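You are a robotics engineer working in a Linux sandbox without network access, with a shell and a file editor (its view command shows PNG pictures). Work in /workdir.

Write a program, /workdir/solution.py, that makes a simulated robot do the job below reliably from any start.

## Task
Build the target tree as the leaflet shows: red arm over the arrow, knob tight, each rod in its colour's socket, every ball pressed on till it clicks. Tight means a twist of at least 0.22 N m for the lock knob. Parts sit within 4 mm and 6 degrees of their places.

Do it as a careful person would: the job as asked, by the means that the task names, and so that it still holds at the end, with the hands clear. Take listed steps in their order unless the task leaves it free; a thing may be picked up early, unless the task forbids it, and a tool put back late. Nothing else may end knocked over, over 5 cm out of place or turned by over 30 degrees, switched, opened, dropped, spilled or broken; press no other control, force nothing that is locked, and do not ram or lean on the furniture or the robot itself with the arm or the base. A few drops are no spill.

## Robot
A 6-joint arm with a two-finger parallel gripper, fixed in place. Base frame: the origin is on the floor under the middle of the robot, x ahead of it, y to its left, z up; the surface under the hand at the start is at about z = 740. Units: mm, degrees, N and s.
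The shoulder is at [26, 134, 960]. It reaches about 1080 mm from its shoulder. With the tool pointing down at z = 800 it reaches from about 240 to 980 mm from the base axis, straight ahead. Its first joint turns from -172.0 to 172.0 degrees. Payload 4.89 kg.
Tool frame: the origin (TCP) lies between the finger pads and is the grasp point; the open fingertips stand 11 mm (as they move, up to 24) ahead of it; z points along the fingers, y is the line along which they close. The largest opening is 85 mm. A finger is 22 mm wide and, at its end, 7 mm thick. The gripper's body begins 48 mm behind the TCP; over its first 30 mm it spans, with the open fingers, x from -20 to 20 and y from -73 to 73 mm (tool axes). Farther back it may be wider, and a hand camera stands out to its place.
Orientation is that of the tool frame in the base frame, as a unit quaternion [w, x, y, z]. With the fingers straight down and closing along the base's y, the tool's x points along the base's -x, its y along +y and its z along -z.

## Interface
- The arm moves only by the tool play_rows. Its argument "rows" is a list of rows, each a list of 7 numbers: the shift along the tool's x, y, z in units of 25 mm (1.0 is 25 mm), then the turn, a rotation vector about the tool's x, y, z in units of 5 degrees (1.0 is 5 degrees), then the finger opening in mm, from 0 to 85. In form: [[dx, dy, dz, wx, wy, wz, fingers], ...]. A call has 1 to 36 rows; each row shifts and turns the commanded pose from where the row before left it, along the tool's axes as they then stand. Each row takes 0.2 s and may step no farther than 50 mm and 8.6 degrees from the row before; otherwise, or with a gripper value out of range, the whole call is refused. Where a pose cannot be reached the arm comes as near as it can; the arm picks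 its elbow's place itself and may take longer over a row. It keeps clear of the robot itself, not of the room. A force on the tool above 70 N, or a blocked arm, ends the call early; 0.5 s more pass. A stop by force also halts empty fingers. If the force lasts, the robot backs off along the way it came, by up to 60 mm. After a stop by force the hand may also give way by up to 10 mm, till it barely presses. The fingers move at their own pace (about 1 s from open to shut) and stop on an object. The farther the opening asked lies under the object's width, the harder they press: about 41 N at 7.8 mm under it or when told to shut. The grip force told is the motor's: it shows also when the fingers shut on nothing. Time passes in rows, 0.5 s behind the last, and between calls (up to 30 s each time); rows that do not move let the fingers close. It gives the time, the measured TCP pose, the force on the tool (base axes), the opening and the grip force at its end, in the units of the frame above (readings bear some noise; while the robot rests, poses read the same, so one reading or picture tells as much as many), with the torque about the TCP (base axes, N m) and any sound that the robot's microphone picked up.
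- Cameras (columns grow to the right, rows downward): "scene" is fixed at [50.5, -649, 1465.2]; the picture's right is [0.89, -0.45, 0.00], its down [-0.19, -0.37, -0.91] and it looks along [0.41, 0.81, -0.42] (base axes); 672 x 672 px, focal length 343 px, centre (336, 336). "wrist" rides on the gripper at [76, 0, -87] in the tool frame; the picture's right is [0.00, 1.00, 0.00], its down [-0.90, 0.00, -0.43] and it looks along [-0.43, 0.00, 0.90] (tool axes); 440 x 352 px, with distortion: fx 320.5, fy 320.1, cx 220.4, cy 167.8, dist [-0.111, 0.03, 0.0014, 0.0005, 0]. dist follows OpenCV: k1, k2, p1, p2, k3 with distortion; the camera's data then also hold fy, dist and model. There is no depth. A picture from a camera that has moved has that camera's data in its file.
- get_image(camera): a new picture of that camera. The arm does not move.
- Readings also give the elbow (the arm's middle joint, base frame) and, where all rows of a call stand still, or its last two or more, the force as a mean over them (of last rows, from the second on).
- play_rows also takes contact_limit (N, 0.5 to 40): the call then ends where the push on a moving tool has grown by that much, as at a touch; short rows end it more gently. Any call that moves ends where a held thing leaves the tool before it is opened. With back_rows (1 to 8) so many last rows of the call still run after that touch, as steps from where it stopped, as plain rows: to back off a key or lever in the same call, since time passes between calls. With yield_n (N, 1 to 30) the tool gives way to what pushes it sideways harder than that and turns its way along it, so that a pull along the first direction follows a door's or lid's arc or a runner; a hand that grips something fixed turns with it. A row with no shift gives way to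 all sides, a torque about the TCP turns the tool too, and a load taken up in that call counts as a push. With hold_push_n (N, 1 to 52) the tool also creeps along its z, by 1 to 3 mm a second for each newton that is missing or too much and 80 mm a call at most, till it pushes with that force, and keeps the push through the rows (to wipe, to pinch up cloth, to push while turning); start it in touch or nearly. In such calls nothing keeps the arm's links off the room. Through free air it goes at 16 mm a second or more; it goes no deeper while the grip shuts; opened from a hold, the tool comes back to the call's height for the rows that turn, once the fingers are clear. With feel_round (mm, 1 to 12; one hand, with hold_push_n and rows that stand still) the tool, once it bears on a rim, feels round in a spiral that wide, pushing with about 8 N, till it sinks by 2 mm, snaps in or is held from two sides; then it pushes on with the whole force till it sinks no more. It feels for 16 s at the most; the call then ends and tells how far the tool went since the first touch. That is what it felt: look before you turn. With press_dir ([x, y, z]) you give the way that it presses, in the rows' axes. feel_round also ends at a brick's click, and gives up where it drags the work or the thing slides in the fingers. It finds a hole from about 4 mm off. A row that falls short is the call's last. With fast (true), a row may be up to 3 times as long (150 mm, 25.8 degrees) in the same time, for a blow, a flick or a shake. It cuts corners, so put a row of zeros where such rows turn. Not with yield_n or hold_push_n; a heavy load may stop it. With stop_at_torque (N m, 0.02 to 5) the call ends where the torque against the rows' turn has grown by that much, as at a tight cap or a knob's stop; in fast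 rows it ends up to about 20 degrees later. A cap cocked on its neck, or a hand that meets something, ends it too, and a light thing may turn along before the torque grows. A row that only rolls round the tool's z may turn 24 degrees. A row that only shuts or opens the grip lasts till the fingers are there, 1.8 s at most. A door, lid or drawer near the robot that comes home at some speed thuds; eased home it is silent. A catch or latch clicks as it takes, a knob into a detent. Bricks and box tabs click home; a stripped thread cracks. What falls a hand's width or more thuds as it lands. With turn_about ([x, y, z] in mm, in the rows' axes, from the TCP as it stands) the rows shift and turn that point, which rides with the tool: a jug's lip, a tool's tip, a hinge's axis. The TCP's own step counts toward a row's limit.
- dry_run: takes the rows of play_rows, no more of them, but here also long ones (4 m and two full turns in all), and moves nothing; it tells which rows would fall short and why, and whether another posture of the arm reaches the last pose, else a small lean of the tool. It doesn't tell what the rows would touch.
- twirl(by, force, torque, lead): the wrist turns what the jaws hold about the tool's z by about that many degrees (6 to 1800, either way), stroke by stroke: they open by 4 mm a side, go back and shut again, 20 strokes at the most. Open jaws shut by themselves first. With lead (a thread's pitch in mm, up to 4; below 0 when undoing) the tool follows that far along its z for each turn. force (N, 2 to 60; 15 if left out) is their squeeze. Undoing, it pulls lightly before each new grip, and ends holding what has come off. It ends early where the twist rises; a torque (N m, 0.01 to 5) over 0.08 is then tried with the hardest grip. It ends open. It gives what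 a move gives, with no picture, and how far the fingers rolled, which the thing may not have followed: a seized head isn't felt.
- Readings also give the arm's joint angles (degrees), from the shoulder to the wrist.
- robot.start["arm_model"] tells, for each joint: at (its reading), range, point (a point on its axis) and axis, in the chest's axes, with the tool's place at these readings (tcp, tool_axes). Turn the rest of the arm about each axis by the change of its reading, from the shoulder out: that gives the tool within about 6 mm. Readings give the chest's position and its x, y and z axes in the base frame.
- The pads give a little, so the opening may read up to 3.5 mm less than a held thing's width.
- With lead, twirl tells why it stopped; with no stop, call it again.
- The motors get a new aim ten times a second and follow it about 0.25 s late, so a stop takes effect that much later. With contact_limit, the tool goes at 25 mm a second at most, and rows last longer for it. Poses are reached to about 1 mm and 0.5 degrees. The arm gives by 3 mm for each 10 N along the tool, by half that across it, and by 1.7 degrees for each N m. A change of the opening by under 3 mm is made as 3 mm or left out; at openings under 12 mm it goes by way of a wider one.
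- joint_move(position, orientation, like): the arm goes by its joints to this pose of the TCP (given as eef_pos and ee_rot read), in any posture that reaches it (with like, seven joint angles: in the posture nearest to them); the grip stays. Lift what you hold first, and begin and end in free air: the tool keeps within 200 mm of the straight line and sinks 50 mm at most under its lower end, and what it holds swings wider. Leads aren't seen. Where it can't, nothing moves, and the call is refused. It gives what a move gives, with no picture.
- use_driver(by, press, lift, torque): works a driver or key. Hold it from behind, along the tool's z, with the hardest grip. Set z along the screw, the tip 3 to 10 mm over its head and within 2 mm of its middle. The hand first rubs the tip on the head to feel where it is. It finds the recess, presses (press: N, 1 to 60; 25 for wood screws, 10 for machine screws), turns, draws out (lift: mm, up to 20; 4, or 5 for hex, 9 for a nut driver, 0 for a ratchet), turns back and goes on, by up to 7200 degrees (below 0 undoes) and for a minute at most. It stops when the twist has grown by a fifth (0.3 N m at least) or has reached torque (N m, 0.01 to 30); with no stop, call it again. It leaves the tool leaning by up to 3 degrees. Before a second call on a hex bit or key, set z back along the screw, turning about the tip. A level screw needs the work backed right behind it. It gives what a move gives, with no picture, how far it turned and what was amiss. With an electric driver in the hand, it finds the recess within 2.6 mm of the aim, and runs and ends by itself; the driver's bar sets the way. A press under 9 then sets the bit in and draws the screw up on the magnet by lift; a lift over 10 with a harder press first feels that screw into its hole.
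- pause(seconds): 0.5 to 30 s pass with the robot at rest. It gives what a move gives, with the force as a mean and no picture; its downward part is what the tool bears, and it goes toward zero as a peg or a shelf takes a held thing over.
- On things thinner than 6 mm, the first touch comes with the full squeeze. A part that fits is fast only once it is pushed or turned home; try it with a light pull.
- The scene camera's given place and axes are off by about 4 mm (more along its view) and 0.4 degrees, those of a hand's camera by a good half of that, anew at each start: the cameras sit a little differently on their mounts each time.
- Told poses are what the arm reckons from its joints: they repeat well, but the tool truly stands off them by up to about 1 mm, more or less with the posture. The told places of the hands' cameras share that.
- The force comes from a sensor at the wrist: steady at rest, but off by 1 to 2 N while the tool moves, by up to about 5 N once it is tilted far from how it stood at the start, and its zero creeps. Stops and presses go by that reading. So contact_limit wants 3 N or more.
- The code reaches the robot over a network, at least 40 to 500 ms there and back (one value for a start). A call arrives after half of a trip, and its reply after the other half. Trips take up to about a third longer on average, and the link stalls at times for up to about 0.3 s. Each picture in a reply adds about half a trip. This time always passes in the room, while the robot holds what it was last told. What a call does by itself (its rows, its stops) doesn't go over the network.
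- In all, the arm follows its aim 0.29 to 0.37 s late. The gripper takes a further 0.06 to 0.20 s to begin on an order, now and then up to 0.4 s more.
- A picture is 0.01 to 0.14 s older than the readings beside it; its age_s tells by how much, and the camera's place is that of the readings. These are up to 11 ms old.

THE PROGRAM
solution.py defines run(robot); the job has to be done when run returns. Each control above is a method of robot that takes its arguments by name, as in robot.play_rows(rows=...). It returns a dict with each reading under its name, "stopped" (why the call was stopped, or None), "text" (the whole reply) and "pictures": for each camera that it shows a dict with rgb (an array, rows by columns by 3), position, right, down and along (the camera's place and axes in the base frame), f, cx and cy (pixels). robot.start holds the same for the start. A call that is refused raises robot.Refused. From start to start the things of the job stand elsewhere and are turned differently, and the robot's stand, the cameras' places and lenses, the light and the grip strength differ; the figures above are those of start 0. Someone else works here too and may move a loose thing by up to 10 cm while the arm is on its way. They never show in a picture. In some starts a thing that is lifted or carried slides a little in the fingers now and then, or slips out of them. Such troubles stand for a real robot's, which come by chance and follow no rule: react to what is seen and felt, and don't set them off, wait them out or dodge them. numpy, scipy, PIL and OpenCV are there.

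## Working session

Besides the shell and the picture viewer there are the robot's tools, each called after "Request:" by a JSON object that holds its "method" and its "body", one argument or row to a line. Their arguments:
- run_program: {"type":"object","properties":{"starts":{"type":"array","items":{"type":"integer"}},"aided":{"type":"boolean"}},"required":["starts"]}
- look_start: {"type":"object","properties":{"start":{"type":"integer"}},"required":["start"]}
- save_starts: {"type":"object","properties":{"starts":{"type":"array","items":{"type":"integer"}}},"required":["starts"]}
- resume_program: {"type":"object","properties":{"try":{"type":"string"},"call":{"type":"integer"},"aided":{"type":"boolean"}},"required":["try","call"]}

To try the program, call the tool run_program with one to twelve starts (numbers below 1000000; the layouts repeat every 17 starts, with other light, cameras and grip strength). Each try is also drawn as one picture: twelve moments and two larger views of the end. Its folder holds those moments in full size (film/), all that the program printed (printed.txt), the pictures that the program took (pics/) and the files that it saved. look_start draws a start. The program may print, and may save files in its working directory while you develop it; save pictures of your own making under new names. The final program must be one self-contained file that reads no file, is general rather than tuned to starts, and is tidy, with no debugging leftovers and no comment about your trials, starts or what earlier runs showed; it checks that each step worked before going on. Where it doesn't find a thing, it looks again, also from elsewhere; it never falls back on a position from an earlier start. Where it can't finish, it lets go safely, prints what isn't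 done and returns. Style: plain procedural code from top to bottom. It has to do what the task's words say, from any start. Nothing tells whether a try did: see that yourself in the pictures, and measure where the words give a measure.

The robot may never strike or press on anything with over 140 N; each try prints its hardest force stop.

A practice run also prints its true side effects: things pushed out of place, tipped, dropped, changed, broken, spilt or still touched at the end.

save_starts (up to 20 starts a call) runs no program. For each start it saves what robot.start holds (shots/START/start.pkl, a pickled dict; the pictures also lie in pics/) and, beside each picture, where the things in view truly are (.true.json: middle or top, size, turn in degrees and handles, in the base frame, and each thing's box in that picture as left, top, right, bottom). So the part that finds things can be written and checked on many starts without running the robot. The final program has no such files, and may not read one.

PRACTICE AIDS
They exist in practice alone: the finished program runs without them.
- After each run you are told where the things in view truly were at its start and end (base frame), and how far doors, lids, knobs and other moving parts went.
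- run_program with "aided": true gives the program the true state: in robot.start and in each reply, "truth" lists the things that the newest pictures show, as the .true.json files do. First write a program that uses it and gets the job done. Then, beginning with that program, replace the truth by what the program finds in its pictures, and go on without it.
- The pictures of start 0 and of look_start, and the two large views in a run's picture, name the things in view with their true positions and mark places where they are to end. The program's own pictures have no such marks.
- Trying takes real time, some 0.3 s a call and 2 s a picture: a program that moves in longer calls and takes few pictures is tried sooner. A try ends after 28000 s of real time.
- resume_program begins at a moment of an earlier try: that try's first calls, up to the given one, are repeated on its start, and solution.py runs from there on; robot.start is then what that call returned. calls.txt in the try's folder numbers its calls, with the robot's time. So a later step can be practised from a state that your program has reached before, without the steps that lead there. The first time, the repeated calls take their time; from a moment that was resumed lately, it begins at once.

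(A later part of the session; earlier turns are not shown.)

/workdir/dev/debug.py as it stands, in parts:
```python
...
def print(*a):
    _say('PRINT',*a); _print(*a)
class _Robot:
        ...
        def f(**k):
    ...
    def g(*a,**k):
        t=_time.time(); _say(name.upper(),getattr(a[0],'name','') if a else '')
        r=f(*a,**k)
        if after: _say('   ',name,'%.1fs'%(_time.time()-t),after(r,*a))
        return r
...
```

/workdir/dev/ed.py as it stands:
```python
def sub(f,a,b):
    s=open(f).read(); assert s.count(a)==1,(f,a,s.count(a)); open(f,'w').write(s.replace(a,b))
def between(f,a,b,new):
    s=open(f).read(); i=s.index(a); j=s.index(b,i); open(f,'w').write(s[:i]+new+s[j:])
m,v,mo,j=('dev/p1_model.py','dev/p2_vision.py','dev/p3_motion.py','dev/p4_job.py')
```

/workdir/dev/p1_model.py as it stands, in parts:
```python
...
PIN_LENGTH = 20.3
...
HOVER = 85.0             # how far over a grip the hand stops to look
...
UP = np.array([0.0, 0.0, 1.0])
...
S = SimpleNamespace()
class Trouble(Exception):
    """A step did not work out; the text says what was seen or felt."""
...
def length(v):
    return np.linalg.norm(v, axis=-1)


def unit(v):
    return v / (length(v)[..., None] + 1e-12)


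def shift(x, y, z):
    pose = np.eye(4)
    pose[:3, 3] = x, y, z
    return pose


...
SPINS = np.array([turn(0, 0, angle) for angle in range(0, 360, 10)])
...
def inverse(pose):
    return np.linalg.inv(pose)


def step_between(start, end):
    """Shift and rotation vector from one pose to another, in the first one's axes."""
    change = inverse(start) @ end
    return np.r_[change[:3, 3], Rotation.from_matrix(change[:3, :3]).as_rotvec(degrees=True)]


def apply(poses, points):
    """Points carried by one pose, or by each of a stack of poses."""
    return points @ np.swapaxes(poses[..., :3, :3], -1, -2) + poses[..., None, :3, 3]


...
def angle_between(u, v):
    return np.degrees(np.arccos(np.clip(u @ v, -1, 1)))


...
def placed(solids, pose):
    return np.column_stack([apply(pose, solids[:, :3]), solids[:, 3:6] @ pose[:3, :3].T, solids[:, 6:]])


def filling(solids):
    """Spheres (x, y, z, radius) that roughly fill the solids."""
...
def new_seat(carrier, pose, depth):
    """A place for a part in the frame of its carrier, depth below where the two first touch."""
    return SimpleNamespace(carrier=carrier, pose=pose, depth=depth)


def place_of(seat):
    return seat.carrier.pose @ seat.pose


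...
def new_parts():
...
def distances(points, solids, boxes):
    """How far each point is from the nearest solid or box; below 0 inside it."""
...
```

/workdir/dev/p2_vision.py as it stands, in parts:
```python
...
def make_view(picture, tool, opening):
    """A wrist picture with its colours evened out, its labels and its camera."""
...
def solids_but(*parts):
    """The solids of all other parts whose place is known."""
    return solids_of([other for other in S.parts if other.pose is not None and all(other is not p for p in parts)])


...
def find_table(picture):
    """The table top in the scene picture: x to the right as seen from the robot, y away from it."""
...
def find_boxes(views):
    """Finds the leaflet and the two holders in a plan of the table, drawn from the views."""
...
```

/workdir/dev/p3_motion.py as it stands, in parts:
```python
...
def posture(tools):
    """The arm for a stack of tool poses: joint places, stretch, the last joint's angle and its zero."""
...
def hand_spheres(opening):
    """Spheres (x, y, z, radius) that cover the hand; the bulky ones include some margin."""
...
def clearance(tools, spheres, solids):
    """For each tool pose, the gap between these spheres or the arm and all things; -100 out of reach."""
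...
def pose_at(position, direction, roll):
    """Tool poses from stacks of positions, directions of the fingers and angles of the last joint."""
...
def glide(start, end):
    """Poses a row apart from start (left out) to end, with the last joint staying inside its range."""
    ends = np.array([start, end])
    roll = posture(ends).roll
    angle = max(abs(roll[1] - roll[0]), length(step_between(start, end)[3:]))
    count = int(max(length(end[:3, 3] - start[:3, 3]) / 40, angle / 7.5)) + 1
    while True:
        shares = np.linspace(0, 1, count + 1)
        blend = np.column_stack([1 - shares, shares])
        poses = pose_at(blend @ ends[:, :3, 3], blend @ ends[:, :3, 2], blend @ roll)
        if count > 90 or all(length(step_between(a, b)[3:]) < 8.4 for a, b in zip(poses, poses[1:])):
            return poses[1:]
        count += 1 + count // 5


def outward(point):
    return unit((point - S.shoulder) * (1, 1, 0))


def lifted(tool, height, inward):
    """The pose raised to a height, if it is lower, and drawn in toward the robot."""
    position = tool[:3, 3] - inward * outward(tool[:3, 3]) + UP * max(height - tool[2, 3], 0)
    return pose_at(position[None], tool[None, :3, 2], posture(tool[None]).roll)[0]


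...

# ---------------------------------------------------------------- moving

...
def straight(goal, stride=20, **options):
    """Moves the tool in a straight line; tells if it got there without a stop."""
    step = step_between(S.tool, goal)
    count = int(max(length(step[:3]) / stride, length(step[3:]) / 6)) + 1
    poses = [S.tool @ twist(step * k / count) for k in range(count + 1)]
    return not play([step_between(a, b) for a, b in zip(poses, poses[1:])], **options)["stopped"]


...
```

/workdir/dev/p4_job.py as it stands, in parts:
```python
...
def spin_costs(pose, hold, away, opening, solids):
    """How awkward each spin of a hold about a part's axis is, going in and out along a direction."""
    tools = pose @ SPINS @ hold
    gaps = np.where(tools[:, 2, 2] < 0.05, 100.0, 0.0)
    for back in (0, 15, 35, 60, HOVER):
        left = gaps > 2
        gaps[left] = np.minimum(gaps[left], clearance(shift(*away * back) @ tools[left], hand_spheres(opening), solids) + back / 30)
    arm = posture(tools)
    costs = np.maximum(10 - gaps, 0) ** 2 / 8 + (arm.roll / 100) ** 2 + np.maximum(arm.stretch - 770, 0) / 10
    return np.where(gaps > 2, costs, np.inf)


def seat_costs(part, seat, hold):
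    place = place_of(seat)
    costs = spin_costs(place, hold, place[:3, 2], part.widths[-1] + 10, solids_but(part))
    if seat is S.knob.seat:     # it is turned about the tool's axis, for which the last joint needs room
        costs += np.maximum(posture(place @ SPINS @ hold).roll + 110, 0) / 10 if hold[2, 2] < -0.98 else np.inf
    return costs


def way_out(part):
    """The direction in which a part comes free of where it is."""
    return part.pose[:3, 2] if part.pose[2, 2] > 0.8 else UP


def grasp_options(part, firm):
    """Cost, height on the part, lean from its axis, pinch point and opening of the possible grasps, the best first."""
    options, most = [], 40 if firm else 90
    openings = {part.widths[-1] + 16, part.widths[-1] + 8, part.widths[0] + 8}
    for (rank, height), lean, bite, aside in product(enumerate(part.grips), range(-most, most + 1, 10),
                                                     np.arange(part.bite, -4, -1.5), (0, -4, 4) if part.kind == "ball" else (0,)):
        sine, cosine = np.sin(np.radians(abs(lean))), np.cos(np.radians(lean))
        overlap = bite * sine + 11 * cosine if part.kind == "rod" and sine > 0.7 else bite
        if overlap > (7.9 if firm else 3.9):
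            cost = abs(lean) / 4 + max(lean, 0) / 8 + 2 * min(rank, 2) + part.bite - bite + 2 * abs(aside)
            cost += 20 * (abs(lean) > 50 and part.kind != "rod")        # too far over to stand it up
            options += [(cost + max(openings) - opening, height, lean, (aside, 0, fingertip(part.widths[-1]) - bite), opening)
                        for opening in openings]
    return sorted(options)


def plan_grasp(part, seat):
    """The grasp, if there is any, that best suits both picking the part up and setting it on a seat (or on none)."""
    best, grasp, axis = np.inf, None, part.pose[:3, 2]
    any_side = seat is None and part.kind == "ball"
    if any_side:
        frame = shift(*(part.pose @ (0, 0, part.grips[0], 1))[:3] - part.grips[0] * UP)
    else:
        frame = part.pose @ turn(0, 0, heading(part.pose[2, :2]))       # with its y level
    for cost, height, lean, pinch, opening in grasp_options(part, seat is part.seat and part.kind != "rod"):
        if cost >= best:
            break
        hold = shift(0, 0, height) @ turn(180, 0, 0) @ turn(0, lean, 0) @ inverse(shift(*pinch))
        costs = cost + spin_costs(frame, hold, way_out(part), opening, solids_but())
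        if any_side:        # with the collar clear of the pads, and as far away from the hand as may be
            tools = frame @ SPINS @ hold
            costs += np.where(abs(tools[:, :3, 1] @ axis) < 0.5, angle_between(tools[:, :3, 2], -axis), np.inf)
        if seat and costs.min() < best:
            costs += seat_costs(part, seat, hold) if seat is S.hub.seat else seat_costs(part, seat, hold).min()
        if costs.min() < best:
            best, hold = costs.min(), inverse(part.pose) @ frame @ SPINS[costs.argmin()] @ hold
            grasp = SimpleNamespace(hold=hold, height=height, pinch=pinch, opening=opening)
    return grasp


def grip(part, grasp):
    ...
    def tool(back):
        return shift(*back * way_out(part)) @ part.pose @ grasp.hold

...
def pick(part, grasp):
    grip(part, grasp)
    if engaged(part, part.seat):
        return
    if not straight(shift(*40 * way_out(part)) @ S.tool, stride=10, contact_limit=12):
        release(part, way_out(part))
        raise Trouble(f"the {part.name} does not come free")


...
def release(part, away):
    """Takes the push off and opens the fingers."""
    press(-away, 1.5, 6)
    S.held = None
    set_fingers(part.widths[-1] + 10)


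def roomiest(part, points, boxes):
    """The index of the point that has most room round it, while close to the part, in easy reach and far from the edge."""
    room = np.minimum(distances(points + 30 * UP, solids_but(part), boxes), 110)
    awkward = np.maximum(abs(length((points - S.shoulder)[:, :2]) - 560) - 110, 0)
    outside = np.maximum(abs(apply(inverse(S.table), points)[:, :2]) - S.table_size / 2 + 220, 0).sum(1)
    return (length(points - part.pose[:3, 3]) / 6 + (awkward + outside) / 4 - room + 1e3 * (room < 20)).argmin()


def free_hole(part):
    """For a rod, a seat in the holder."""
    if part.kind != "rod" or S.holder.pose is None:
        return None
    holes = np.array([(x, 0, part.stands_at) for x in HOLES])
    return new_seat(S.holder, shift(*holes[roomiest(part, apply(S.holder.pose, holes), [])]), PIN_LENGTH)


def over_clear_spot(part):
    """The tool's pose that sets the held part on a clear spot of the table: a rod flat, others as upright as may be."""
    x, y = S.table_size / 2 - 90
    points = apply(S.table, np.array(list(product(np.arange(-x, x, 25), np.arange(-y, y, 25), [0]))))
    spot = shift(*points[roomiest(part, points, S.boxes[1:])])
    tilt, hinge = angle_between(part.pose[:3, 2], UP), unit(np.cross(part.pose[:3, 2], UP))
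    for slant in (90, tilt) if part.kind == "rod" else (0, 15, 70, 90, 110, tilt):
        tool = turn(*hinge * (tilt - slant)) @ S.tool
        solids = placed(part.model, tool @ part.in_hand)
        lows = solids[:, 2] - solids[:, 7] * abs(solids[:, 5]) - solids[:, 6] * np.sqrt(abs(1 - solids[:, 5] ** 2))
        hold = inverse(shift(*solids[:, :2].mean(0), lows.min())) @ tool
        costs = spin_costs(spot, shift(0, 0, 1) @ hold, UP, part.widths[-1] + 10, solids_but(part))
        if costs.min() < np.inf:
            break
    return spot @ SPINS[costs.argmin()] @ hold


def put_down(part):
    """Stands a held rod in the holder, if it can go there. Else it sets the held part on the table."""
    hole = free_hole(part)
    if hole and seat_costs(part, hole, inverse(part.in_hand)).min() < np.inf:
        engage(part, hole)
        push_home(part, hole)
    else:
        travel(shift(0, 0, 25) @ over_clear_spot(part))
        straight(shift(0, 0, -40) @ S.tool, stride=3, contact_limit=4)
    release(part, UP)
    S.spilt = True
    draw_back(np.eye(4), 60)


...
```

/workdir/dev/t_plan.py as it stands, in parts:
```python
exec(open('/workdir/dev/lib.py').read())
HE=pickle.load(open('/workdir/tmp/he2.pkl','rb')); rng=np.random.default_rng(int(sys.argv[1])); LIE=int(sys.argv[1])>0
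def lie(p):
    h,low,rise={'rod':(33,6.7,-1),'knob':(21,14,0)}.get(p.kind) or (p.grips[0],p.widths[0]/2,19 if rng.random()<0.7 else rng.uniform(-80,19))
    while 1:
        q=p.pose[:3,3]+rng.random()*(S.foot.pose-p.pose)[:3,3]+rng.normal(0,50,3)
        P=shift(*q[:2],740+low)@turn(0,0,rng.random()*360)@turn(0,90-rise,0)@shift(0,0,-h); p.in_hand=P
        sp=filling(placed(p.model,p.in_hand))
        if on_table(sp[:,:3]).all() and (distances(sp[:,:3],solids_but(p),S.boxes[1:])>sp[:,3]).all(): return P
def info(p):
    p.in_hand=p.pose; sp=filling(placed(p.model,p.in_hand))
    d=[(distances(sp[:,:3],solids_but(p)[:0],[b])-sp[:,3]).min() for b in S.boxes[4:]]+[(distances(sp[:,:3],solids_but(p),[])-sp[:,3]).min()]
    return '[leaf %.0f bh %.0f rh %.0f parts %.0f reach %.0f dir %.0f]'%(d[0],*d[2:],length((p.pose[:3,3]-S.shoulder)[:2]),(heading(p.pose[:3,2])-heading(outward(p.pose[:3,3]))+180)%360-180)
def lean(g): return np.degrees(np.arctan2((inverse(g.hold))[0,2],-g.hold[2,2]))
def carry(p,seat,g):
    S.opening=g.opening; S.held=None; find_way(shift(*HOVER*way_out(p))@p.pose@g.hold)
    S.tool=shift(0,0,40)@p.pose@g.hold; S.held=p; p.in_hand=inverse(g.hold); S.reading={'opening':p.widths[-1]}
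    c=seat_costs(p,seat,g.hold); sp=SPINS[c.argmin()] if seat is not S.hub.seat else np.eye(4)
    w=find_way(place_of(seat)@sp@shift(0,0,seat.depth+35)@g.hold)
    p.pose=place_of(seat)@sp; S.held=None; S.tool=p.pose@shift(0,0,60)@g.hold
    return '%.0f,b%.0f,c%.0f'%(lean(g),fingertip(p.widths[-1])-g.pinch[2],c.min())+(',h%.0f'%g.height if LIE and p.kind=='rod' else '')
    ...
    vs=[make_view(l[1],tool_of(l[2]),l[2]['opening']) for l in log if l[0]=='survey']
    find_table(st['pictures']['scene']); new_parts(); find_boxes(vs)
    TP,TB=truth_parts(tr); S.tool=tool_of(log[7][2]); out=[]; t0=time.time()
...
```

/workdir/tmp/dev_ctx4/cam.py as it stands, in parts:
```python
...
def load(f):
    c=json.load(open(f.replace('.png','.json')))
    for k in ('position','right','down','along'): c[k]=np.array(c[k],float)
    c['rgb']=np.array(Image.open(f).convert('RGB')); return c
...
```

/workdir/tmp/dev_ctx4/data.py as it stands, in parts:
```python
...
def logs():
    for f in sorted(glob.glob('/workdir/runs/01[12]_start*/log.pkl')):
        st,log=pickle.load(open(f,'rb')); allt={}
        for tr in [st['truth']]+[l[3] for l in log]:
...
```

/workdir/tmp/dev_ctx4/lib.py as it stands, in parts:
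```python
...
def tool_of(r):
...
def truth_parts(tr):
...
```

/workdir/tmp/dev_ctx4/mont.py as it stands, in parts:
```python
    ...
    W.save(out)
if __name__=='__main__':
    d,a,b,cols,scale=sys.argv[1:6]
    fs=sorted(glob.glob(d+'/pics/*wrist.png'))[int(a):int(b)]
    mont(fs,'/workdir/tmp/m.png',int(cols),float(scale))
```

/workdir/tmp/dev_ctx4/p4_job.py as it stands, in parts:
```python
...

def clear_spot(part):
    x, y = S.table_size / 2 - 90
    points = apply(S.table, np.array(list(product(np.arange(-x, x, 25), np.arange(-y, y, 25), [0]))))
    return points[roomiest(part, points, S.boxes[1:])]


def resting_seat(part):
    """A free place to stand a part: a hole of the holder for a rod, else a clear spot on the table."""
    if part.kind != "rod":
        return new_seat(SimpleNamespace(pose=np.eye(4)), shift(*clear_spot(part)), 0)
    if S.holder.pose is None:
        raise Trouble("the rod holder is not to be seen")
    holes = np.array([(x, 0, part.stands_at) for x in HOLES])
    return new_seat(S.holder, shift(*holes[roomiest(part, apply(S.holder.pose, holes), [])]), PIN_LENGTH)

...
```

```bash
cd /workdir; mkdir -p tmp/dev_ctx5; cp dev/p*.py tmp/dev_ctx5/; cat > tmp/e.py <<'EOF'
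exec(open('dev/ed.py').read())
between(mo,'def lifted(','# ---------------------------------------------------------------- moving','''def climbs(tool, height):
    """Ways from a pose up to a height: straight, slanting toward the robot, or off to a side first."""
    up, out = UP * max(height - tool[2, 3], 0), outward(tool[:3, 3])
    ways = [[up - inward * out] for inward in (0, 80, 200)] + [[side, side + up] for side in 90 * SPINS[::6, :3, :3] @ out]
    roll = posture(tool[None]).roll
    return [[tool] + [pose_at(tool[None, :3, 3] + offset, tool[None, :3, 2], roll)[0] for offset in way] for way in ways]


def room_along(poses, ends, end_gaps, spheres, solids):
    """The least gap along a leg. Near the ends of the whole way, gaps as small as theirs do not count."""
    tried = np.concatenate([poses[1:], (poses[:-1] + 2 * poses[1:]) / 3, (2 * poses[:-1] + poses[1:]) / 3])
    off = length(tried[:, None, :3, 3] - ends[:, :3, 3]) + 100 * length(tried[:, None, :3, 0] - ends[:, :3, 0])
    gaps = clearance(tried, spheres, solids)
    return gaps[gaps < (end_gaps - 1 + off / 8).min(1)].min(initial=np.inf)


def find_way(goal):
    """The shortest of some ways over the things on the table that keeps clear of them, as a list of legs."""
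    spheres, solids = hand_spheres(S.reading["opening"] if S.held else S.opening), solids_but(S.held)
    if S.held:
        spheres = np.vstack([spheres, filling(placed(S.held.model, S.held.in_hand))])
    ends = np.array([S.tool, goal])
    end_gaps = clearance(ends, spheres, solids)
    if end_gaps[1] < 0:
        raise Trouble("there is no room for the hand where it should go")
    ways = [ends] + [np.array(first + last[::-1]) for height in ends[:, 2, 3].min() + np.r_[20:200:30, 220:420:60]
                     for first, last in product(climbs(S.tool, height), climbs(goal, height))]
    ways.sort(key=lambda way: length(np.diff(way[:, :3, 3], axis=0)).sum() + way[:, 2, 3].max() + 50 * len(way))
    tried = {}
    for margin, way in product((22, 10, 3, 0), ways):
        legs = []
        for start, end in zip(way, way[1:]):
            key = start.tobytes() + end.tobytes()
            if key not in tried:
                poses = glide(start, end)
                tried[key] = poses, room_along(poses, ends, end_gaps, spheres, solids)
            poses, room = tried[key]
            if room < margin:
                break
            if length(step_between(start, end)) > 0.01:
                legs.append(poses[1:])
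        else:
            return legs
    raise Trouble("no clear way was found for the hand")


''')
sub(mo,'"""Poses a row apart from start (left out) to end, with','"""Poses a row apart from start to end, with')
sub(mo,'            return poses[1:]\n        count','            return poses\n        count')
sub(j,'hand_spheres(opening), solids) + back / 30)','hand_spheres(opening), solids) * (1 + back / 100))')
sub(j,'''        if costs.min() < np.inf:
            break
    return spot @ SPINS[costs.argmin()] @ hold
''','''        if costs.min() < np.inf:
            break
    tools = spot @ SPINS @ hold
    if slant > 15:      # with its top toward the robot, it is the easier to take next time
        costs += 10 * unit((tools @ part.in_hand)[:, :2, 2]) @ outward(spot[:3, 3])[:2]
    return tools[costs.argmin()]
''')
EOF
python3 tmp/e.py; grep -n "glide\|lifted" dev/*.py tmp/dbg.py | grep -v explore
cat > tmp/dbg.py <<'EOF'
src=open('/workdir/dev/t_plan.py').read()
pre,post=src.split("for s,st,log,tr in logs():")
exec(pre)
_fw=find_way
def find_way(goal):
    t=time.time()
    try:
        r=_fw(goal)
        if time.time()-t>4: print('   slow',time.time()-t,len(r))
        return r
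    except Trouble as e:
        sp=hand_spheres(S.reading["opening"] if S.held else S.opening)
        if S.held: sp=np.vstack([sp,filling(placed(S.held.model,S.held.in_hand))])
        P=np.array([S.tool,goal]); a=posture(P)
        print('  ',e,'held',S.held and S.held.name,'ends',clearance(P,sp,solids_but(S.held)),'roll',a.roll,'stretch',a.stretch,'z',P[:,:3,2].round(2).tolist(),'pos',P[:,:3,3].round().tolist(),'%.0fs'%(time.time()-t))
        raise
exec("for s,st,log,tr in logs():"+post)
EOF
export OMP_NUM_THREADS=1; (timeout 560 python3 tmp/dbg.py 0 > tmp/o0.txt 2>&1 &  timeout 560 python3 tmp/dbg.py 1 > tmp/o1.txt 2>&1; wait); cut -c1-200 tmp/o0.txt | head -20; grep -o "[a-z][a-z]:[^ ]*\(NONE\|THERE\|NO CLEAR\)[^]]*\]\?" tmp/o1.txt | cut -c1-140; grep "^  " tmp/o1.txt; grep -c "^[0-9]" tmp/o1.txt
```

```text
dev/p3_motion.py:61:def glide(start, end):
dev/p3_motion.py:114:                poses = glide(start, end)
tmp/dbg.py:12:        low=min(P[:,2,3]); way=[S.tool,lifted(S.tool,low+170,0),lifted(goal,low+170,0),goal]
tmp/dbg.py:14:            g=glide(a,b); print('     ',clearance(g,sp,solids_but(S.held)).round().astype(int).tolist())
17 hu:0,b10,c0 lo:0,b10,c1 la:-0,b20,c0 gr:-10,b12,c0 bl:0,b12,c0 or:-0,b12,c0 ye:0,b12,c0 re:-0,b12,c0 ba:-0,b15,c0 ba:0,b15,c0 ba:-0,b15,c0 ba:0,b15,c0 ba:-20,b15,c0 6s
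18 hu:-0,b10,c0 lo:0,b10,c1 la:-0,b20,c0 gr:-30,b12,c0 bl:0,b12,c0 or:-10,b12,c0 ye:0,b12,c0 re:-0,b12,c0 ba:0,b15,c0 ba:0,b15,c0 ba:-10,b15,c0 ba:0,b15,c0 ba:-40,b15,c0 8s
19 hu:0,b10,c0 lo:0,b10,c1 la:-0,b20,c0 gr:0,b12,c0 bl:0,b12,c0 or:0,b12,c0 ye:0,b12,c0 re:0,b12,c0 ba:-0,b15,c0 ba:0,b15,c0 ba:-0,b15,c0 ba:0,b15,c0 ba:-10,b15,c0 6s
20 hu:0,b10,c0 lo:0,b10,c1 la:0,b20,c0 gr:0,b12,c0 bl:-10,b12,c0 or:-10,b12,c0 ye:0,b12,c0 re:0,b12,c0 ba:0,b15,c0 ba:0,b15,c0 ba:0,b15,c0 ba:-10,b15,c0 ba:-40,b14,c0 7s
21 hu:0,b10,c0 lo:0,b10,c1 la:-0,b20,c0 gr:0,b12,c0 bl:0,b12,c0 or:0,b12,c0 ye:0,b12,c0 re:0,b12,c0 ba:0,b15,c0 ba:0,b15,c0 ba:-20,b15,c0 ba:-20,b15,c0 ba:0,b15,c0 5s
22 hu:-0,b10,c0 lo:0,b10,c1 la:0,b20,c0 gr:0,b12,c0 bl:-0,b12,c0 or:0,b12,c0 ye:0,b12,c0 re:0,b12,c0 ba:0,b15,c0 ba:-0,b15,c0 ba:-0,b15,c0 ba:0,b15,c0 ba:-10,b15,c0 6s
23 hu:0,b10,c0 lo:-0,b10,c1 la:0,b20,c0 gr:-10,b12,c0 bl:0,b12,c0 or:0,b12,c0 ye:-10,b12,c0 re:-0,b12,c0 ba:-10,b15,c0 ba:-10,b15,c0 ba:0,b15,c0 ba:0,b15,c0 ba:-20,b15,c0 6s
24 hu:-0,b10,c0 lo:-0,b10,c1 la:0,b20,c0 gr:-10,b12,c0 bl:-0,b12,c0 or:-20,b12,c0 ye:0,b12,c0 re:0,b12,c0 ba:-20,b15,c0 ba:0,b15,c0 ba:-30,b15,c0 ba:-0,b15,c0 ba:-10,b15,c0 8s
25 hu:0,b10,c0 lo:0,b10,c1 la:0,b20,c0 gr:-10,b12,c0 bl:-0,b12,c0 or:0,b12,c0 ye:0,b12,c0 re:-0,b12,c0 ba:0,b15,c0 ba:-10,b15,c0 ba:0,b15,c0 ba:-0,b15,c0 ba:-20,b15,c0 4s
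26 hu:0,b10,c0 lo:0,b10,c1 la:-0,b20,c0 gr:0,b12,c0 bl:0,b12,c0 or:0,b12,c0 ye:0,b12,c0 re:0,b12,c0 ba:0,b15,c0 ba:0,b15,c0 ba:-10,b15,c0 ba:0,b15,c0 ba:-30,b15,c0 5s
28 hu:-0,b10,c0 lo:0,b10,c1 la:0,b20,c0 gr:0,b12,c0 bl:0,b12,c0 or:0,b12,c0 ye:0,b12,c0 re:0,b12,c0 ba:0,b15,c0 ba:0,b15,c0 ba:-0,b15,c0 ba:0,b15,c0 ba:-30,b15,c0 5s
29 hu:-0,b10,c0 lo:-0,b10,c1 la:-10,b20,c0 gr:0,b12,c0 bl:-20,b12,c0 or:0,b12,c0 ye:0,b12,c0 re:0,b12,c0 ba:0,b15,c0 ba:0,b15,c0 ba:0,b15,c0 ba:-30,b15,c0 ba:0,b15,c0 7s
31 hu:-0,b10,c0 lo:-0,b10,c1 la:-40,b16,c0 gr:0,b12,c0 bl:-30,b12,c0 or:0,b12,c0 ye:0,b12,c0 re:0,b12,c0 ba:0,b15,c0 ba:-0,b15,c0 ba:0,b15,c0 ba:-40,b15,c0 ba:0,b15,c0 8s
32 hu:-0,b10,c0 lo:0,b10,c1 la:-0,b20,c0 gr:0,b12,c0 bl:-20,b12,c0 or:0,b12,c0 ye:0,b12,c0 re:-10,b12,c0 ba:-20,b15,c0 ba:0,b15,c0 ba:-0,b15,c0 ba:-30,b15,c0 ba:-20,b15,c0 7s
33 hu:0,b10,c0 lo:0,b10,c1 la:0,b20,c0 gr:0,b12,c0 bl:0,b12,c0 or:0,b12,c0 ye:0,b12,c0 re:0,b12,c0 ba:0,b15,c0 ba:0,b15,c0 ba:0,b15,c0 ba:-0,b15,c0 ba:-0,b15,c0 5s
ba:NONE[LEAF 171 BH 161 RH 110 PARTS 1 REACH 715 DIR -106]
ba:MOVE105-90>MOVE90-90>MOVE90-90>MOVE90-90>NONE2[LEAF 204 BH 63 RH 83 PARTS 55 REACH 692 DIR 159]
ye:NONE[LEAF 98 BH 90 RH 68 PARTS 18 REACH 775 DIR 170]
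ba:NONE[LEAF 184 BH 121 RH 139 PARTS 16 REACH 658 DIR -28]
ba:NO CLEAR WAY WAS FOUND FOR THE HAND ba:-40,b9,c0 51s
ba:NONE[LEAF 262 BH 5 RH 64 PARTS 79 REACH 624 DIR -141]
or:NONE[LEAF 116 BH 97 RH 28 PARTS 42 REACH 695 DIR 121]
re:NONE[LEAF 147 BH 187 RH 179 PARTS 13 REACH 623 DIR -87]
ba:MOVE71-70>MOVE70-70>MOVE70-70>MOVE70-70>NONE2[LEAF 88 BH 127 RH 79 PARTS 75 REACH 707 DIR -175]
bl:NONE[LEAF 10 BH 244 RH 186 PARTS 22 REACH 831 DIR 151]
lo:NONE[LEAF 41 BH 238 RH 235 PARTS 7 REACH 786 DIR -61]
gr:NONE[LEAF 26 BH 76 RH 85 PARTS 15 REACH 741 DIR 43]
re:NONE[LEAF 148 BH 79 RH 127 PARTS 5 REACH 658 DIR 19]
ba:NONE[LEAF 38 BH 144 RH 79 PARTS 52 REACH 816 DIR -20]
   slow 8.507750511169434 1
   slow 4.075999736785889 3
   slow 5.278728246688843 1
   no clear way was found for the hand held None ends [39.6   8.15] roll [-5.63 -5.6 ] stretch [457.38 800.35] z [[-0.04, 0.47, -0.88], [-0.54, -0.38, -0.75]] pos [[533.0, 324.0, 954.0], [632.0, 430.0, 851.0]] 6s
   slow 5.637605667114258 2
8
```

```bash
cd /workdir; cat > dev/t_lie.py <<'EOF'
# t_lie.py FROM TO [v]: one random lying part per seed; prints the failures
exec(open('/workdir/dev/t_plan.py').read().split("for s,st,log,tr in logs():")[0].replace("rng=np.random.default_rng(int(sys.argv[1])); LIE=int(sys.argv[1])>0","LIE=True"))
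import os,copy
if not os.path.exists('/workdir/tmp/layouts.pkl'):
    L=[]
    for s,st,log,tr in logs():
        S.gain=None; S.hand_eye=HE[s]; S.held=None
        vs=[make_view(l[1],tool_of(l[2]),l[2]['opening']) for l in log if l[0]=='survey']
        find_table(st['pictures']['scene']); new_parts(); find_boxes(vs); TP,TB=truth_parts(tr); poses=[]
        for p in S.parts:
            t=[t for t in TP if t.name==p.name.replace('lock ','').split(' for')[0]][0]; TP=[q for q in TP if q is not t]; poses.append(t.pose)
        L.append((S.table,S.table_size,S.boxes,S.holder.pose,poses,tool_of(log[7][2])))
    pickle.dump(L,open('/workdir/tmp/layouts.pkl','wb'))
L=pickle.load(open('/workdir/tmp/layouts.pkl','rb'))
def setup(seed):
    global rng
    rng=np.random.default_rng(seed); new_parts(); S.held=None; S.shoulder=np.array([60,0,960.]); S.hand_eye=np.eye(4)
    S.table,S.table_size,S.boxes,S.holder.pose,poses,S.tool=L[rng.integers(len(L))]; k=rng.integers(2,14)
    for i,(p,q) in enumerate(zip(S.parts,poses)): p.pose=q if i==0 or i>=k else place_of(p.seat); p.built=i<k
    p=S.parts[k]; p.pose=lie(p); return p
def trial(p):
    o=''
    try:
        for k in range(5):
            if g:=plan_grasp(p,p.seat): break
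            seat=free_hole(p)
            if seat and (g:=plan_grasp(p,seat)): o+='UP'+carry(p,seat,g)+'>'
            elif g:=plan_grasp(p,None):
                S.opening=g.opening; S.held=None; find_way(shift(*HOVER*way_out(p))@p.pose@g.hold); t1=angle_between(p.pose[:3,2],UP)
                S.tool=shift(0,0,40)@p.pose@g.hold; p.in_hand=inverse(g.hold); S.held=p; p.pose=S.tool@p.in_hand; S.reading={'opening':p.widths[-1]}
                T=over_clear_spot(p); find_way(shift(0,0,25)@T); p.pose=T@p.in_hand; t2=angle_between(p.pose[:3,2],UP); S.held=None; S.tool=shift(0,0,60)@T
                if t2<16: p.pose=shift(*p.pose[:2,3],740)
                o+='MOVE%.0f-%.0f(l%.0f)>'%(t1,t2,lean(g))
            else: raise Trouble('NONE'+info(p))
        else: raise Trouble('LOOP'+info(p))
        return True,o+carry(p,p.seat,g)
    except Trouble as e: return False,o+str(e)
if __name__=='__main__' and len(sys.argv)>2:
    seeds=range(int(sys.argv[1]),int(sys.argv[2])) if sys.argv[1]!='s' else map(int,sys.argv[2:]); n=bad=0
    for seed in seeds:
        p=setup(seed); t=time.time(); ok,o=trial(p); n+=1; bad+=not ok
        if not ok or sys.argv[1]=='s': print(seed,p.name,o,'%.0fs'%(time.time()-t),flush=True)
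    print(bad,'of',n)
EOF
export OMP_NUM_THREADS=1; python3 dev/t_lie.py 0 1; (timeout 520 python3 dev/t_lie.py 0 80 > tmp/o0.txt 2>&1 &  timeout 520 python3 dev/t_lie.py 80 160 > tmp/o1.txt 2>&1; wait); cat tmp/o0.txt tmp/o1.txt | cut -c1-220
```

```text
0 of 1
1 red rod NONE[leaf 134 bh 64 rh 58 parts 23 reach 754 dir 133] 9s
18 orange rod NONE[leaf 45 bh 165 rh 60 parts 23 reach 832 dir 85] 13s
21 ball for the orange rod MOVE71-70(l-81)>MOVE70-70(l68)>MOVE70-70(l68)>MOVE70-70(l68)>MOVE70-70(l68)>LOOP[leaf 118 bh 134 rh 104 parts 84 reach 723 dir -172] 33s
22 orange rod NONE[leaf 77 bh 58 rh 30 parts 32 reach 807 dir -174] 14s
33 yellow rod NONE[leaf 88 bh 82 rh 53 parts 7 reach 818 dir -156] 12s
35 orange rod no clear way was found for the hand 4s
45 red rod NONE[leaf 116 bh 67 rh 32 parts 32 reach 799 dir -161] 10s
46 ball for the blue rod NONE[leaf 3 bh 198 rh 154 parts 31 reach 859 dir -140] 4s
55 ball for the orange rod MOVE148-148(l115)>MOVE148-148(l-105)>MOVE148-148(l-105)>MOVE148-148(l-105)>MOVE148-148(l-105)>LOOP[leaf 152 bh 170 rh 121 parts 96 reach 669 dir 110] 45s
58 blue rod NONE[leaf 222 bh 164 rh 30 parts 95 reach 900 dir -67] 14s
61 orange rod NONE[leaf 123 bh 48 rh 29 parts 29 reach 651 dir -36] 13s
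63 red rod NONE[leaf 164 bh 201 rh 223 parts 7 reach 614 dir 17] 10s
64 ball for the green rod NONE[leaf 180 bh 106 rh 157 parts 11 reach 659 dir -44] 4s
82 ball for the green rod MOVE148-148(l152)>MOVE148-148(l152)>MOVE148-148(l149)>MOVE148-70(l108)>MOVE70-0(l29)>LOOP[leaf 178 bh 334 rh 353 parts 105 reach 674 dir -53] 30s
95 red rod NONE[leaf 23 bh 142 rh 43 parts 6 reach 826 dir 138] 10s
99 red rod NONE[leaf 181 bh 148 rh 107 parts 49 reach 650 dir 165] 9s
105 ball for the red rod MOVE160-160(l-118)>MOVE160-160(l-116)>MOVE160-160(l-116)>MOVE160-160(l-116)>MOVE160-160(l-116)>LOOP[leaf 124 bh 292 rh 280 parts 108 reach 678 dir 166] 45s
106 ball for the green rod NONE[leaf 161 bh 298 rh 199 parts 419 reach 1042 dir 97] 2s
109 red rod NONE[leaf 188 bh 74 rh 102 parts 9 reach 622 dir 33] 10s
112 large ball NONE[leaf 158 bh 126 rh 3 parts 27 reach 824 dir -24] 6s
113 lock knob NONE[leaf 183 bh 175 rh 171 parts 7 reach 639 dir 138] 0s
124 ball for the orange rod NONE[leaf 42 bh 182 rh 100 parts 17 reach 858 dir -180] 4s
130 yellow rod NONE[leaf 158 bh 19 rh 2 parts 27 reach 793 dir 133] 11s
138 red rod NONE[leaf 159 bh 26 rh 16 parts 41 reach 750 dir 120] 9s
145 ball for the red rod NONE[leaf 70 bh 133 rh 108 parts 4 reach 798 dir 118] 4s
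146 ball for the orange rod NONE[leaf 45 bh 174 rh 73 parts 38 reach 862 dir -164] 4s
151 yellow rod NONE[leaf 139 bh 84 rh 109 parts 19 reach 682 dir 83] 11s
155 blue rod NONE[leaf 5 bh 123 rh 13 parts 40 reach 929 dir 124] 14s
15 of 80
```

```bash
cd /workdir; cat > tmp/d2.py <<'EOF'
import sys; sys.argv=sys.argv[:1]
exec(open('/workdir/dev/t_lie.py').read())
for seed in (21,55):
    p=setup(seed)
    g=plan_grasp(p,None); T=p.pose@g.hold; print(seed,'axis',p.pose[:3,2],'tool z',T[:3,2],'y',T[:3,1],'pinch',g.pinch,g.opening,'rel',angle_between(T[:3,2],-p.pose[:3,2]))
    S.tool=shift(0,0,40)@T; p.in_hand=inverse(g.hold); S.held=p; p.pose=S.tool@p.in_hand
    _sc=spin_costs
    def spin_costs(pose,hold,away,op,sol):
        c=_sc(pose,hold,away,op,sol); tools=pose@SPINS@hold
        print('  spot',pose[:3,3],'z',hold[2,2].round(2),'min',c.min(),'clear',clearance(tools,hand_spheres(op),sol)[::3].round(1)); return c
    T=over_clear_spot(p); spin_costs=_sc; p.pose=T@p.in_hand; S.held=None
    g=plan_grasp(p,None); T=p.pose@g.hold; print(seed,'axis',p.pose[:3,2],'tool z',T[:3,2],'y',T[:3,1],'pinch',g.pinch,g.opening,'rel',angle_between(T[:3,2],-p.pose[:3,2]),p.pose[:3,3])
    S.tool=shift(0,0,40)@T; p.in_hand=inverse(g.hold); S.held=p; p.pose=S.tool@p.in_hand
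    def spin_costs(pose,hold,away,op,sol):
        c=_sc(pose,hold,away,op,sol); tools=pose@SPINS@hold
        print('  spot',pose[:3,3],'z',hold[2,2].round(2),'min',c.min(),'clear',clearance(tools,hand_spheres(op),sol)[::3].round(1)); return c
    T=over_clear_spot(p); spin_costs=_sc
EOF
OMP_NUM_THREADS=1 python3 tmp/d2.py
```

```text
21 axis [-0.84  0.44  0.33] tool z [-0.15  0.09 -0.98] y [-0.5  -0.87  0.  ] pinch (0, 0, np.float64(14.504424605512092)) 41.0 rel 80.99146427944612
  spot [651.13 396.81 740.  ] z -0.16 min inf clear [-100.  -100.  -100.  -100.  -100.  -100.  -100.  -213.3 -214.1 -208.6 -100.  -152.1]
  spot [651.13 396.81 740.  ] z -0.41 min inf clear [ -79.1 -100.  -100.  -100.   -79.1 -100.   -79.1  -79.1  -79.1  -79.1 -100.   -79.1]
  spot [651.13 396.81 740.  ] z -0.98 min 0.5486229424734184 clear [   8.2    8.2 -100.     8.2    8.2    8.2    8.2  -12.7  -28.6    8.2    8.2    8.2]
21 axis [-0.69 -0.63  0.34] tool z [-0.  0. -1.] y [-0.94  0.34  0.  ] pinch (0, 0, np.float64(13.004424605512092)) 41.0 rel 70.00000000000107 [659.72 404.66 746.41]
  spot [651.13 396.81 740.  ] z -0.34 min inf clear [-100.  -100.   -21.4 -100.  -100.  -109.6 -107.2  -64.  -100.   -21.4 -100.  -100. ]
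  spot [651.13 396.81 740.  ] z -0.57 min inf clear [-100.   -48.1    0.5  -40.2  -49.8  -54.7  -61.3  -17.5    0.5    0.5    0.5 -100. ]
  spot [651.13 396.81 740.  ] z -1.0 min 0.7219476541351404 clear [  7.9   7.9   7.9   7.2 -11.9  -3.6   7.9   7.9   7.9   7.9 -17.3 -15.9]
55 axis [ 0.5  -0.17 -0.85] tool z [-0.32  0.56 -0.77] y [-0.87 -0.5   0.  ] pinch (0, 0, np.float64(19.004424605512092)) 41.0 rel 113.4421589559998
  spot [555.87 410.35 740.  ] z 0.4 min inf clear [-100.  -486.8 -453.9 -100.  -304.7 -100.  -100.  -100.  -100.  -100.  -100.  -430.8]
  spot [555.87 410.35 740.  ] z 0.17 min inf clear [-380.8 -381.9 -373.6 -100.  -185.1 -100.  -100.  -100.  -100.  -100.  -100.  -100. ]
  spot [555.87 410.35 740.  ] z -0.63 min inf clear [ -13.5  -13.5 -100.   -13.5  -13.5  -13.5  -13.5  -13.5  -13.5  -13.5  -13.5  -13.5]
  spot [555.87 410.35 740.  ] z -0.82 min inf clear [  -7.   -7. -100.   -7.   -7.   -7.   -7.   -7.   -7.   -7.   -7.   -7.]
  spot [555.87 410.35 740.  ] z -0.9 min inf clear [  -0.5   -0.5 -100.    -0.5   -0.5   -0.5   -0.5   -0.5   -0.5   -0.5   -0.5   -0.5]
  spot [555.87 410.35 740.  ] z -0.77 min 1.1001482692294378 clear [   9.2   -3.5    9.2 -100.     9.2    9.2   -9.3  -32.2  -47.6  -24.9    9.2   -9.7]
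55 axis [-0.41  0.33 -0.85] tool z [ 0.13 -0.75 -0.64] y [-0.98 -0.17  0.  ] pinch (0, 0, np.float64(19.004424605512092)) 41.0 rel 104.12618869732933 [560.91 406.26 769.11]
  spot [555.93 445.7  740.  ] z 0.24 min inf clear [-100.  -100.  -100.  -100.  -100.  -100.  -406.4 -418.  -415.6 -100.  -100.  -100. ]
  spot [555.93 445.7  740.  ] z 0.02 min inf clear [-100.  -100.  -100.  -100.  -174.4 -100.  -305.5 -305.6 -305.6 -100.  -100.  -174.4]
  spot [555.93 445.7  740.  ] z -0.7 min inf clear [-11.8 -11.8 -11.8 -11.8 -11.8 -11.8 -11.8 -11.8 -11.8 -11.8 -11.8 -11.8]
  spot [555.93 445.7  740.  ] z -0.83 min inf clear [-4.8 -4.8 -4.8 -4.8 -4.8 -4.8 -4.8 -4.8 -4.8 -4.8 -4.8 -4.8]
  spot [555.93 445.7  740.  ] z -0.86 min inf clear [-2.8 -2.8 -2.8 -2.8 -2.8 -2.8 -2.8 -2.8 -2.8 -2.8 -2.8 -2.8]
  spot [555.93 445.7  740.  ] z -0.64 min 0.8884852738682596 clear [   7.4  -30.   -45.   -54.4 -100.     7.4    7.4    7.4    7.4    7.4  -19.8   -7.1]
```

```bash
cd /workdir; cat > tmp/e.py <<'EOF'
exec(open('dev/ed.py').read())
between(j,'def spin_costs(','def seat_costs(','''def backed_off(tools, pose, distance):
    """Tool poses drawn back from a part with this pose: along its axis if it is about upright, else along the fingers."""
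    if pose[2, 2] > 0.8:
        return shift(*distance * pose[:3, 2]) @ tools
    return tools @ shift(0, 0, -distance)


def spin_costs(pose, hold, opening, solids, part_pose=None):
    """How awkward each spin of a hold about the z of a pose is, going in and out."""
    tools = pose @ SPINS @ hold
    gaps = np.where(tools[:, 2, 2] < 0.05, 100.0, 0.0)
    for back in (0, 15, 35, 60, HOVER):
        left = gaps > 2
        backed = backed_off(tools[left], pose if part_pose is None else part_pose, back)
        gaps[left] = np.minimum(gaps[left], clearance(backed, hand_spheres(opening), solids) * (1 + back / 100))
    arm = posture(tools)
    costs = np.maximum(10 - gaps, 0) ** 2 / 8 + (arm.roll / 100) ** 2 + np.maximum(arm.stretch - 770, 0) / 10
    return np.where(gaps > 2, costs, np.inf)


''')
sub(j,'''def spin_costs(pose, hold, opening, solids, part_pose=None):
    """How awkward each spin of a hold about the z of a pose is, going in and out."""
    tools = pose @ SPINS @ hold
''','''def hold_costs(tools, pose, opening, solids):
    """How awkward it is to go in and out of each of these tool poses, at a part with this pose."""
''')
sub(j,'''        backed = backed_off(tools[left], pose if part_pose is None else part_pose, back)
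        gaps[left] = np.minimum(gaps[left], clearance(backed, hand_spheres(opening), solids) * (1 + back / 100))
''','''        there = clearance(backed_off(tools[left], pose, back), hand_spheres(opening), solids)
        gaps[left] = np.minimum(gaps[left], there * (1 + back / 100))
''')
between(j,'def seat_costs(','def grasp_options(','''def seat_costs(part, seat, hold):
    """How awkward it is to set a part that is held so on a seat, for each spin about the seat's axis."""
    tools = place_of(seat) @ SPINS @ hold
    costs = hold_costs(tools, place_of(seat), part.widths[-1] + 10, solids_but(part))
    if seat is S.knob.seat:     # it is turned about the tool's axis, for which the last joint needs room
        costs += np.maximum(posture(tools).roll + 110, 0) / 10 if hold[2, 2] < -0.98 else np.inf
    return costs


''')
sub(j,'''        costs = cost + spin_costs(frame, hold, way_out(part), opening, solids_but())
        if any_side:        # with the collar clear of the pads, and as far away from the hand as may be
            tools = frame @ SPINS @ hold
''','''        tools = frame @ SPINS @ hold
        costs = cost + hold_costs(tools, part.pose, opening, solids_but())
        if any_side:        # with the collar clear of the pads, and as far away from the hand as may be
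''')
sub(j,'inverse(part.pose) @ frame @ SPINS[costs.argmin()] @ hold','inverse(part.pose) @ tools[costs.argmin()]')
sub(j,'return shift(*back * way_out(part)) @ part.pose @ grasp.hold','return backed_off(part.pose @ grasp.hold, part.pose, back)')
sub(j,'''    if not straight(shift(*40 * way_out(part)) @ S.tool, stride=10, contact_limit=12):
        release(part, way_out(part))
''','''    if not straight(backed_off(S.tool, part.pose, 40), stride=10, contact_limit=12):
        release(part, UP)
''')
between(j,'def roomiest(','def free_hole(','''def roomiest(part, points, boxes):
    """The index of the point that has most room round it, while close to the part, in easy reach and far from the edge."""
    room = np.minimum(distances(points + 30 * UP, solids_but(part), boxes), 110)
    room += np.minimum(length(points - S.foot.pose[:3, 3]), 300) / 2
    awkward = np.maximum(abs(length((points - S.shoulder)[:, :2]) - 560) - 110, 0)
    outside = np.maximum(abs(apply(inverse(S.table), points)[:, :2]) - S.table_size / 2 + 220, 0).sum(1)
    return (length(points - part.pose[:3, 3]) / 6 + (awkward + outside) / 4 - room).argmin()


''')
sub(j,"    return new_seat(S.holder, shift(*holes[roomiest(part, apply(S.holder.pose, holes), [])]), PIN_LENGTH)",
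"    room = distances(apply(S.holder.pose, holes) + 30 * UP, solids_but(part), [])\n    return new_seat(S.holder, shift(*holes[room.argmax()]), PIN_LENGTH)")
between(j,'def roomiest(','def free_hole(','''def clear_spot(part):
    """A spot with much room round it, close to the part, in easy reach and far from the tree and the table's edge."""
    x, y = S.table_size / 2 - 90
    grid = np.array(list(product(np.arange(-x, x, 25), np.arange(-y, y, 25), [0])))
    points = apply(S.table, grid)
    room = np.minimum(distances(points + 30 * UP, solids_but(part), S.boxes[1:]), 110)
    costs = (length(points - part.pose[:3, 3]) / 6 - room + 1e3 * (room < 20)
             + np.maximum(300 - length(points - S.foot.pose[:3, 3]), 0) / 2
             + np.maximum(abs(length((points - S.shoulder)[:, :2]) - 560) - 110, 0) / 4
             + np.maximum(abs(grid[:, :2]) - S.table_size / 2 + 220, 0).sum(1) / 4)
    return shift(*points[costs.argmin()])


''')
between(j,'    x, y = S.table_size / 2 - 90\n    points = apply(S.table, np.array(list(','    tilt, hinge =','    spot = clear_spot(part)\n')
between(j,'        hold = inverse(shift(*solids[:, :2].mean(0)','def put_down(','''        tools = spot @ SPINS @ inverse(shift(*solids[:, :2].mean(0), lows.min() - 1)) @ tool
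        costs = hold_costs(tools, spot, part.widths[-1] + 10, solids_but(part))
        if costs.min() < np.inf:
            break
    if slant > 15:      # with its top toward the robot, it is the easier to take next time
        costs += 10 * unit((tools @ part.in_hand)[:, :2, 2]) @ outward(spot[:3, 3])[:2]
    return tools[costs.argmin()]


''')
# tests
for f in ('dev/t_plan.py','dev/t_lie.py'):
    s=open(f).read().replace('shift(*HOVER*way_out(p))@p.pose@g.hold','backed_off(p.pose@g.hold,p.pose,HOVER)').replace('S.tool=shift(0,0,40)@p.pose@g.hold','S.tool=backed_off(p.pose@g.hold,p.pose,40)'); open(f,'w').write(s)
sub('dev/t_lie.py','k=rng.integers(2,14)\n','k=rng.integers(2,14); k0=k; k=13 if k>8 else k\n')
sub('dev/t_lie.py',"    p=S.parts[k]; p.pose=lie(p); return p","    p=S.parts[k]; p.pose=poses[k0]; p.pose=lie(p); return p")
sub('dev/t_lie.py',"ok,o=trial(p); n+=1","""ok,o=trial(p); n+=1
        if not ok and p.kind=='rod':
            p=setup(seed)
            for q in S.parts:
                if q.kind=='rod' and q is not p: q.pose=place_of(q.seat); q.built=True
            ok,o=trial(p)
        n+=0""")
EOF
python3 tmp/e.py; grep -n "way_out\|spin_costs\|roomiest" dev/p*.py
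export OMP_NUM_THREADS=1; (timeout 560 python3 dev/t_lie.py 0 80 > tmp/o0.txt 2>&1 &  timeout 560 python3 dev/t_lie.py 80 160 > tmp/o1.txt 2>&1; wait); cat tmp/o0.txt tmp/o1.txt | cut -c1-220
```

```text
1 red rod NONE[leaf 134 bh 64 rh 58 parts 23 reach 754 dir 133] 18s
18 orange rod NONE[leaf 45 bh 165 rh 60 parts 23 reach 832 dir 85] 24s
58 blue rod NONE[leaf 222 bh 164 rh 30 parts 167 reach 900 dir -67] 29s
63 red rod NONE[leaf 164 bh 201 rh 223 parts 7 reach 614 dir 17] 19s
68 yellow rod NONE[leaf 11 bh 161 rh 101 parts 17 reach 805 dir -36] 21s
5 of 80
82 ball for the green rod MOVE148-148(l152)>MOVE148-148(l162)>MOVE148-148(l125)>MOVE148-110(l-100)>MOVE110-90(l80)>LOOP[leaf 100 bh 212 rh 108 parts 298 reach 965 dir 175] 19s
95 red rod NONE[leaf 23 bh 142 rh 43 parts 6 reach 826 dir 138] 17s
99 red rod NONE[leaf 181 bh 148 rh 107 parts 49 reach 650 dir 165] 16s
106 ball for the green rod NONE[leaf 161 bh 298 rh 199 parts 419 reach 1042 dir 97] 2s
109 red rod NONE[leaf 188 bh 74 rh 102 parts 9 reach 622 dir 33] 17s
112 large ball NONE[leaf 158 bh 126 rh 3 parts 27 reach 824 dir -24] 6s
113 lock knob NONE[leaf 183 bh 175 rh 171 parts 7 reach 639 dir 138] 0s
124 ball for the green rod NONE[leaf 42 bh 182 rh 100 parts 17 reach 858 dir -180] 3s
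130 yellow rod NONE[leaf 158 bh 19 rh 2 parts 92 reach 793 dir 133] 21s
138 red rod NONE[leaf 159 bh 26 rh 16 parts 41 reach 750 dir 120] 18s
145 ball for the green rod NONE[leaf 70 bh 133 rh 108 parts 4 reach 798 dir 118] 4s
146 ball for the green rod NONE[leaf 45 bh 174 rh 73 parts 38 reach 862 dir -164] 4s
151 yellow rod NONE[leaf 139 bh 84 rh 109 parts 19 reach 682 dir 83] 21s
155 blue rod NONE[leaf 5 bh 123 rh 13 parts 168 reach 929 dir 124] 29s
14 of 80
```

```bash
cd /workdir; cat > tmp/d2.py <<'EOF'
import sys; sys.argv=sys.argv[:1]
exec(open('/workdir/dev/t_lie.py').read())
import matplotlib; matplotlib.use('Agg'); import matplotlib.pyplot as plt
fig,ax=plt.subplots(3,4,figsize=(14,10))
for a,seed in zip(ax.ravel(),(1,18,58,63,68,95,99,112,113,138,146,151)):
    p=setup(seed)
    if p.kind=='rod':
        for q in S.parts:
            if q.kind=='rod' and q is not p: q.pose=place_of(q.seat)
    for q in S.parts:
        for s in filling(placed(q.model,q.pose)): a.add_patch(plt.Circle(s[:2],s[3],color='r' if q is p else plt.cm.viridis((s[2]-740)/180),alpha=.6))
    for b in S.boxes[4:]:
        c=apply(b.pose,np.array([[-1,-1,-1],[1,-1,-1],[1,1,-1],[-1,1,-1],[-1,-1,-1]])*b.half); a.plot(c[:,0],c[:,1],'k')
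    c=p.pose[:3,3]; a.set_xlim(c[0]-200,c[0]+200); a.set_ylim(c[1]-200,c[1]+200); a.set_aspect(1); a.set_title(f'{seed} {p.name}'); o=-outward(c)*150; a.arrow(c[0],c[1],o[0],o[1],color='b')
plt.tight_layout(); plt.savefig('tmp/m.png',dpi=80)
p=setup(82)
for k in range(3):
    g=plan_grasp(p,None); T=p.pose@g.hold; print('pos',p.pose[:3,3],'foot',S.foot.pose[:3,3],'axis',p.pose[:3,2],'tool z',T[:3,2],'y',T[:3,1],'pinch',g.pinch,g.opening,'rel',angle_between(T[:3,2],-p.pose[:3,2]))
    S.tool=shift(0,0,40)@T; p.in_hand=inverse(g.hold); S.held=p; p.pose=S.tool@p.in_hand
    _sc=hold_costs
    def hold_costs(tools,pose,op,sol):
        c=_sc(tools,pose,op,sol)
        print('  spot',pose[:3,3],'z',tools[0,2,2].round(2),'min',c.min(),'clear',clearance(tools,hand_spheres(op),sol)[::3].round(1)); return c
    T=over_clear_spot(p); hold_costs=_sc; p.pose=T@p.in_hand; S.held=None
EOF
OMP_NUM_THREADS=1 python3 tmp/d2.py
```

```text
Traceback (most recent call last):
  File "/workdir/tmp/d2.py", line 3, in <module>
    import matplotlib; matplotlib.use('Agg'); import matplotlib.pyplot as plt
    ^^^^^^^^^^^^^^^^^
ModuleNotFoundError: No module named 'matplotlib'
```

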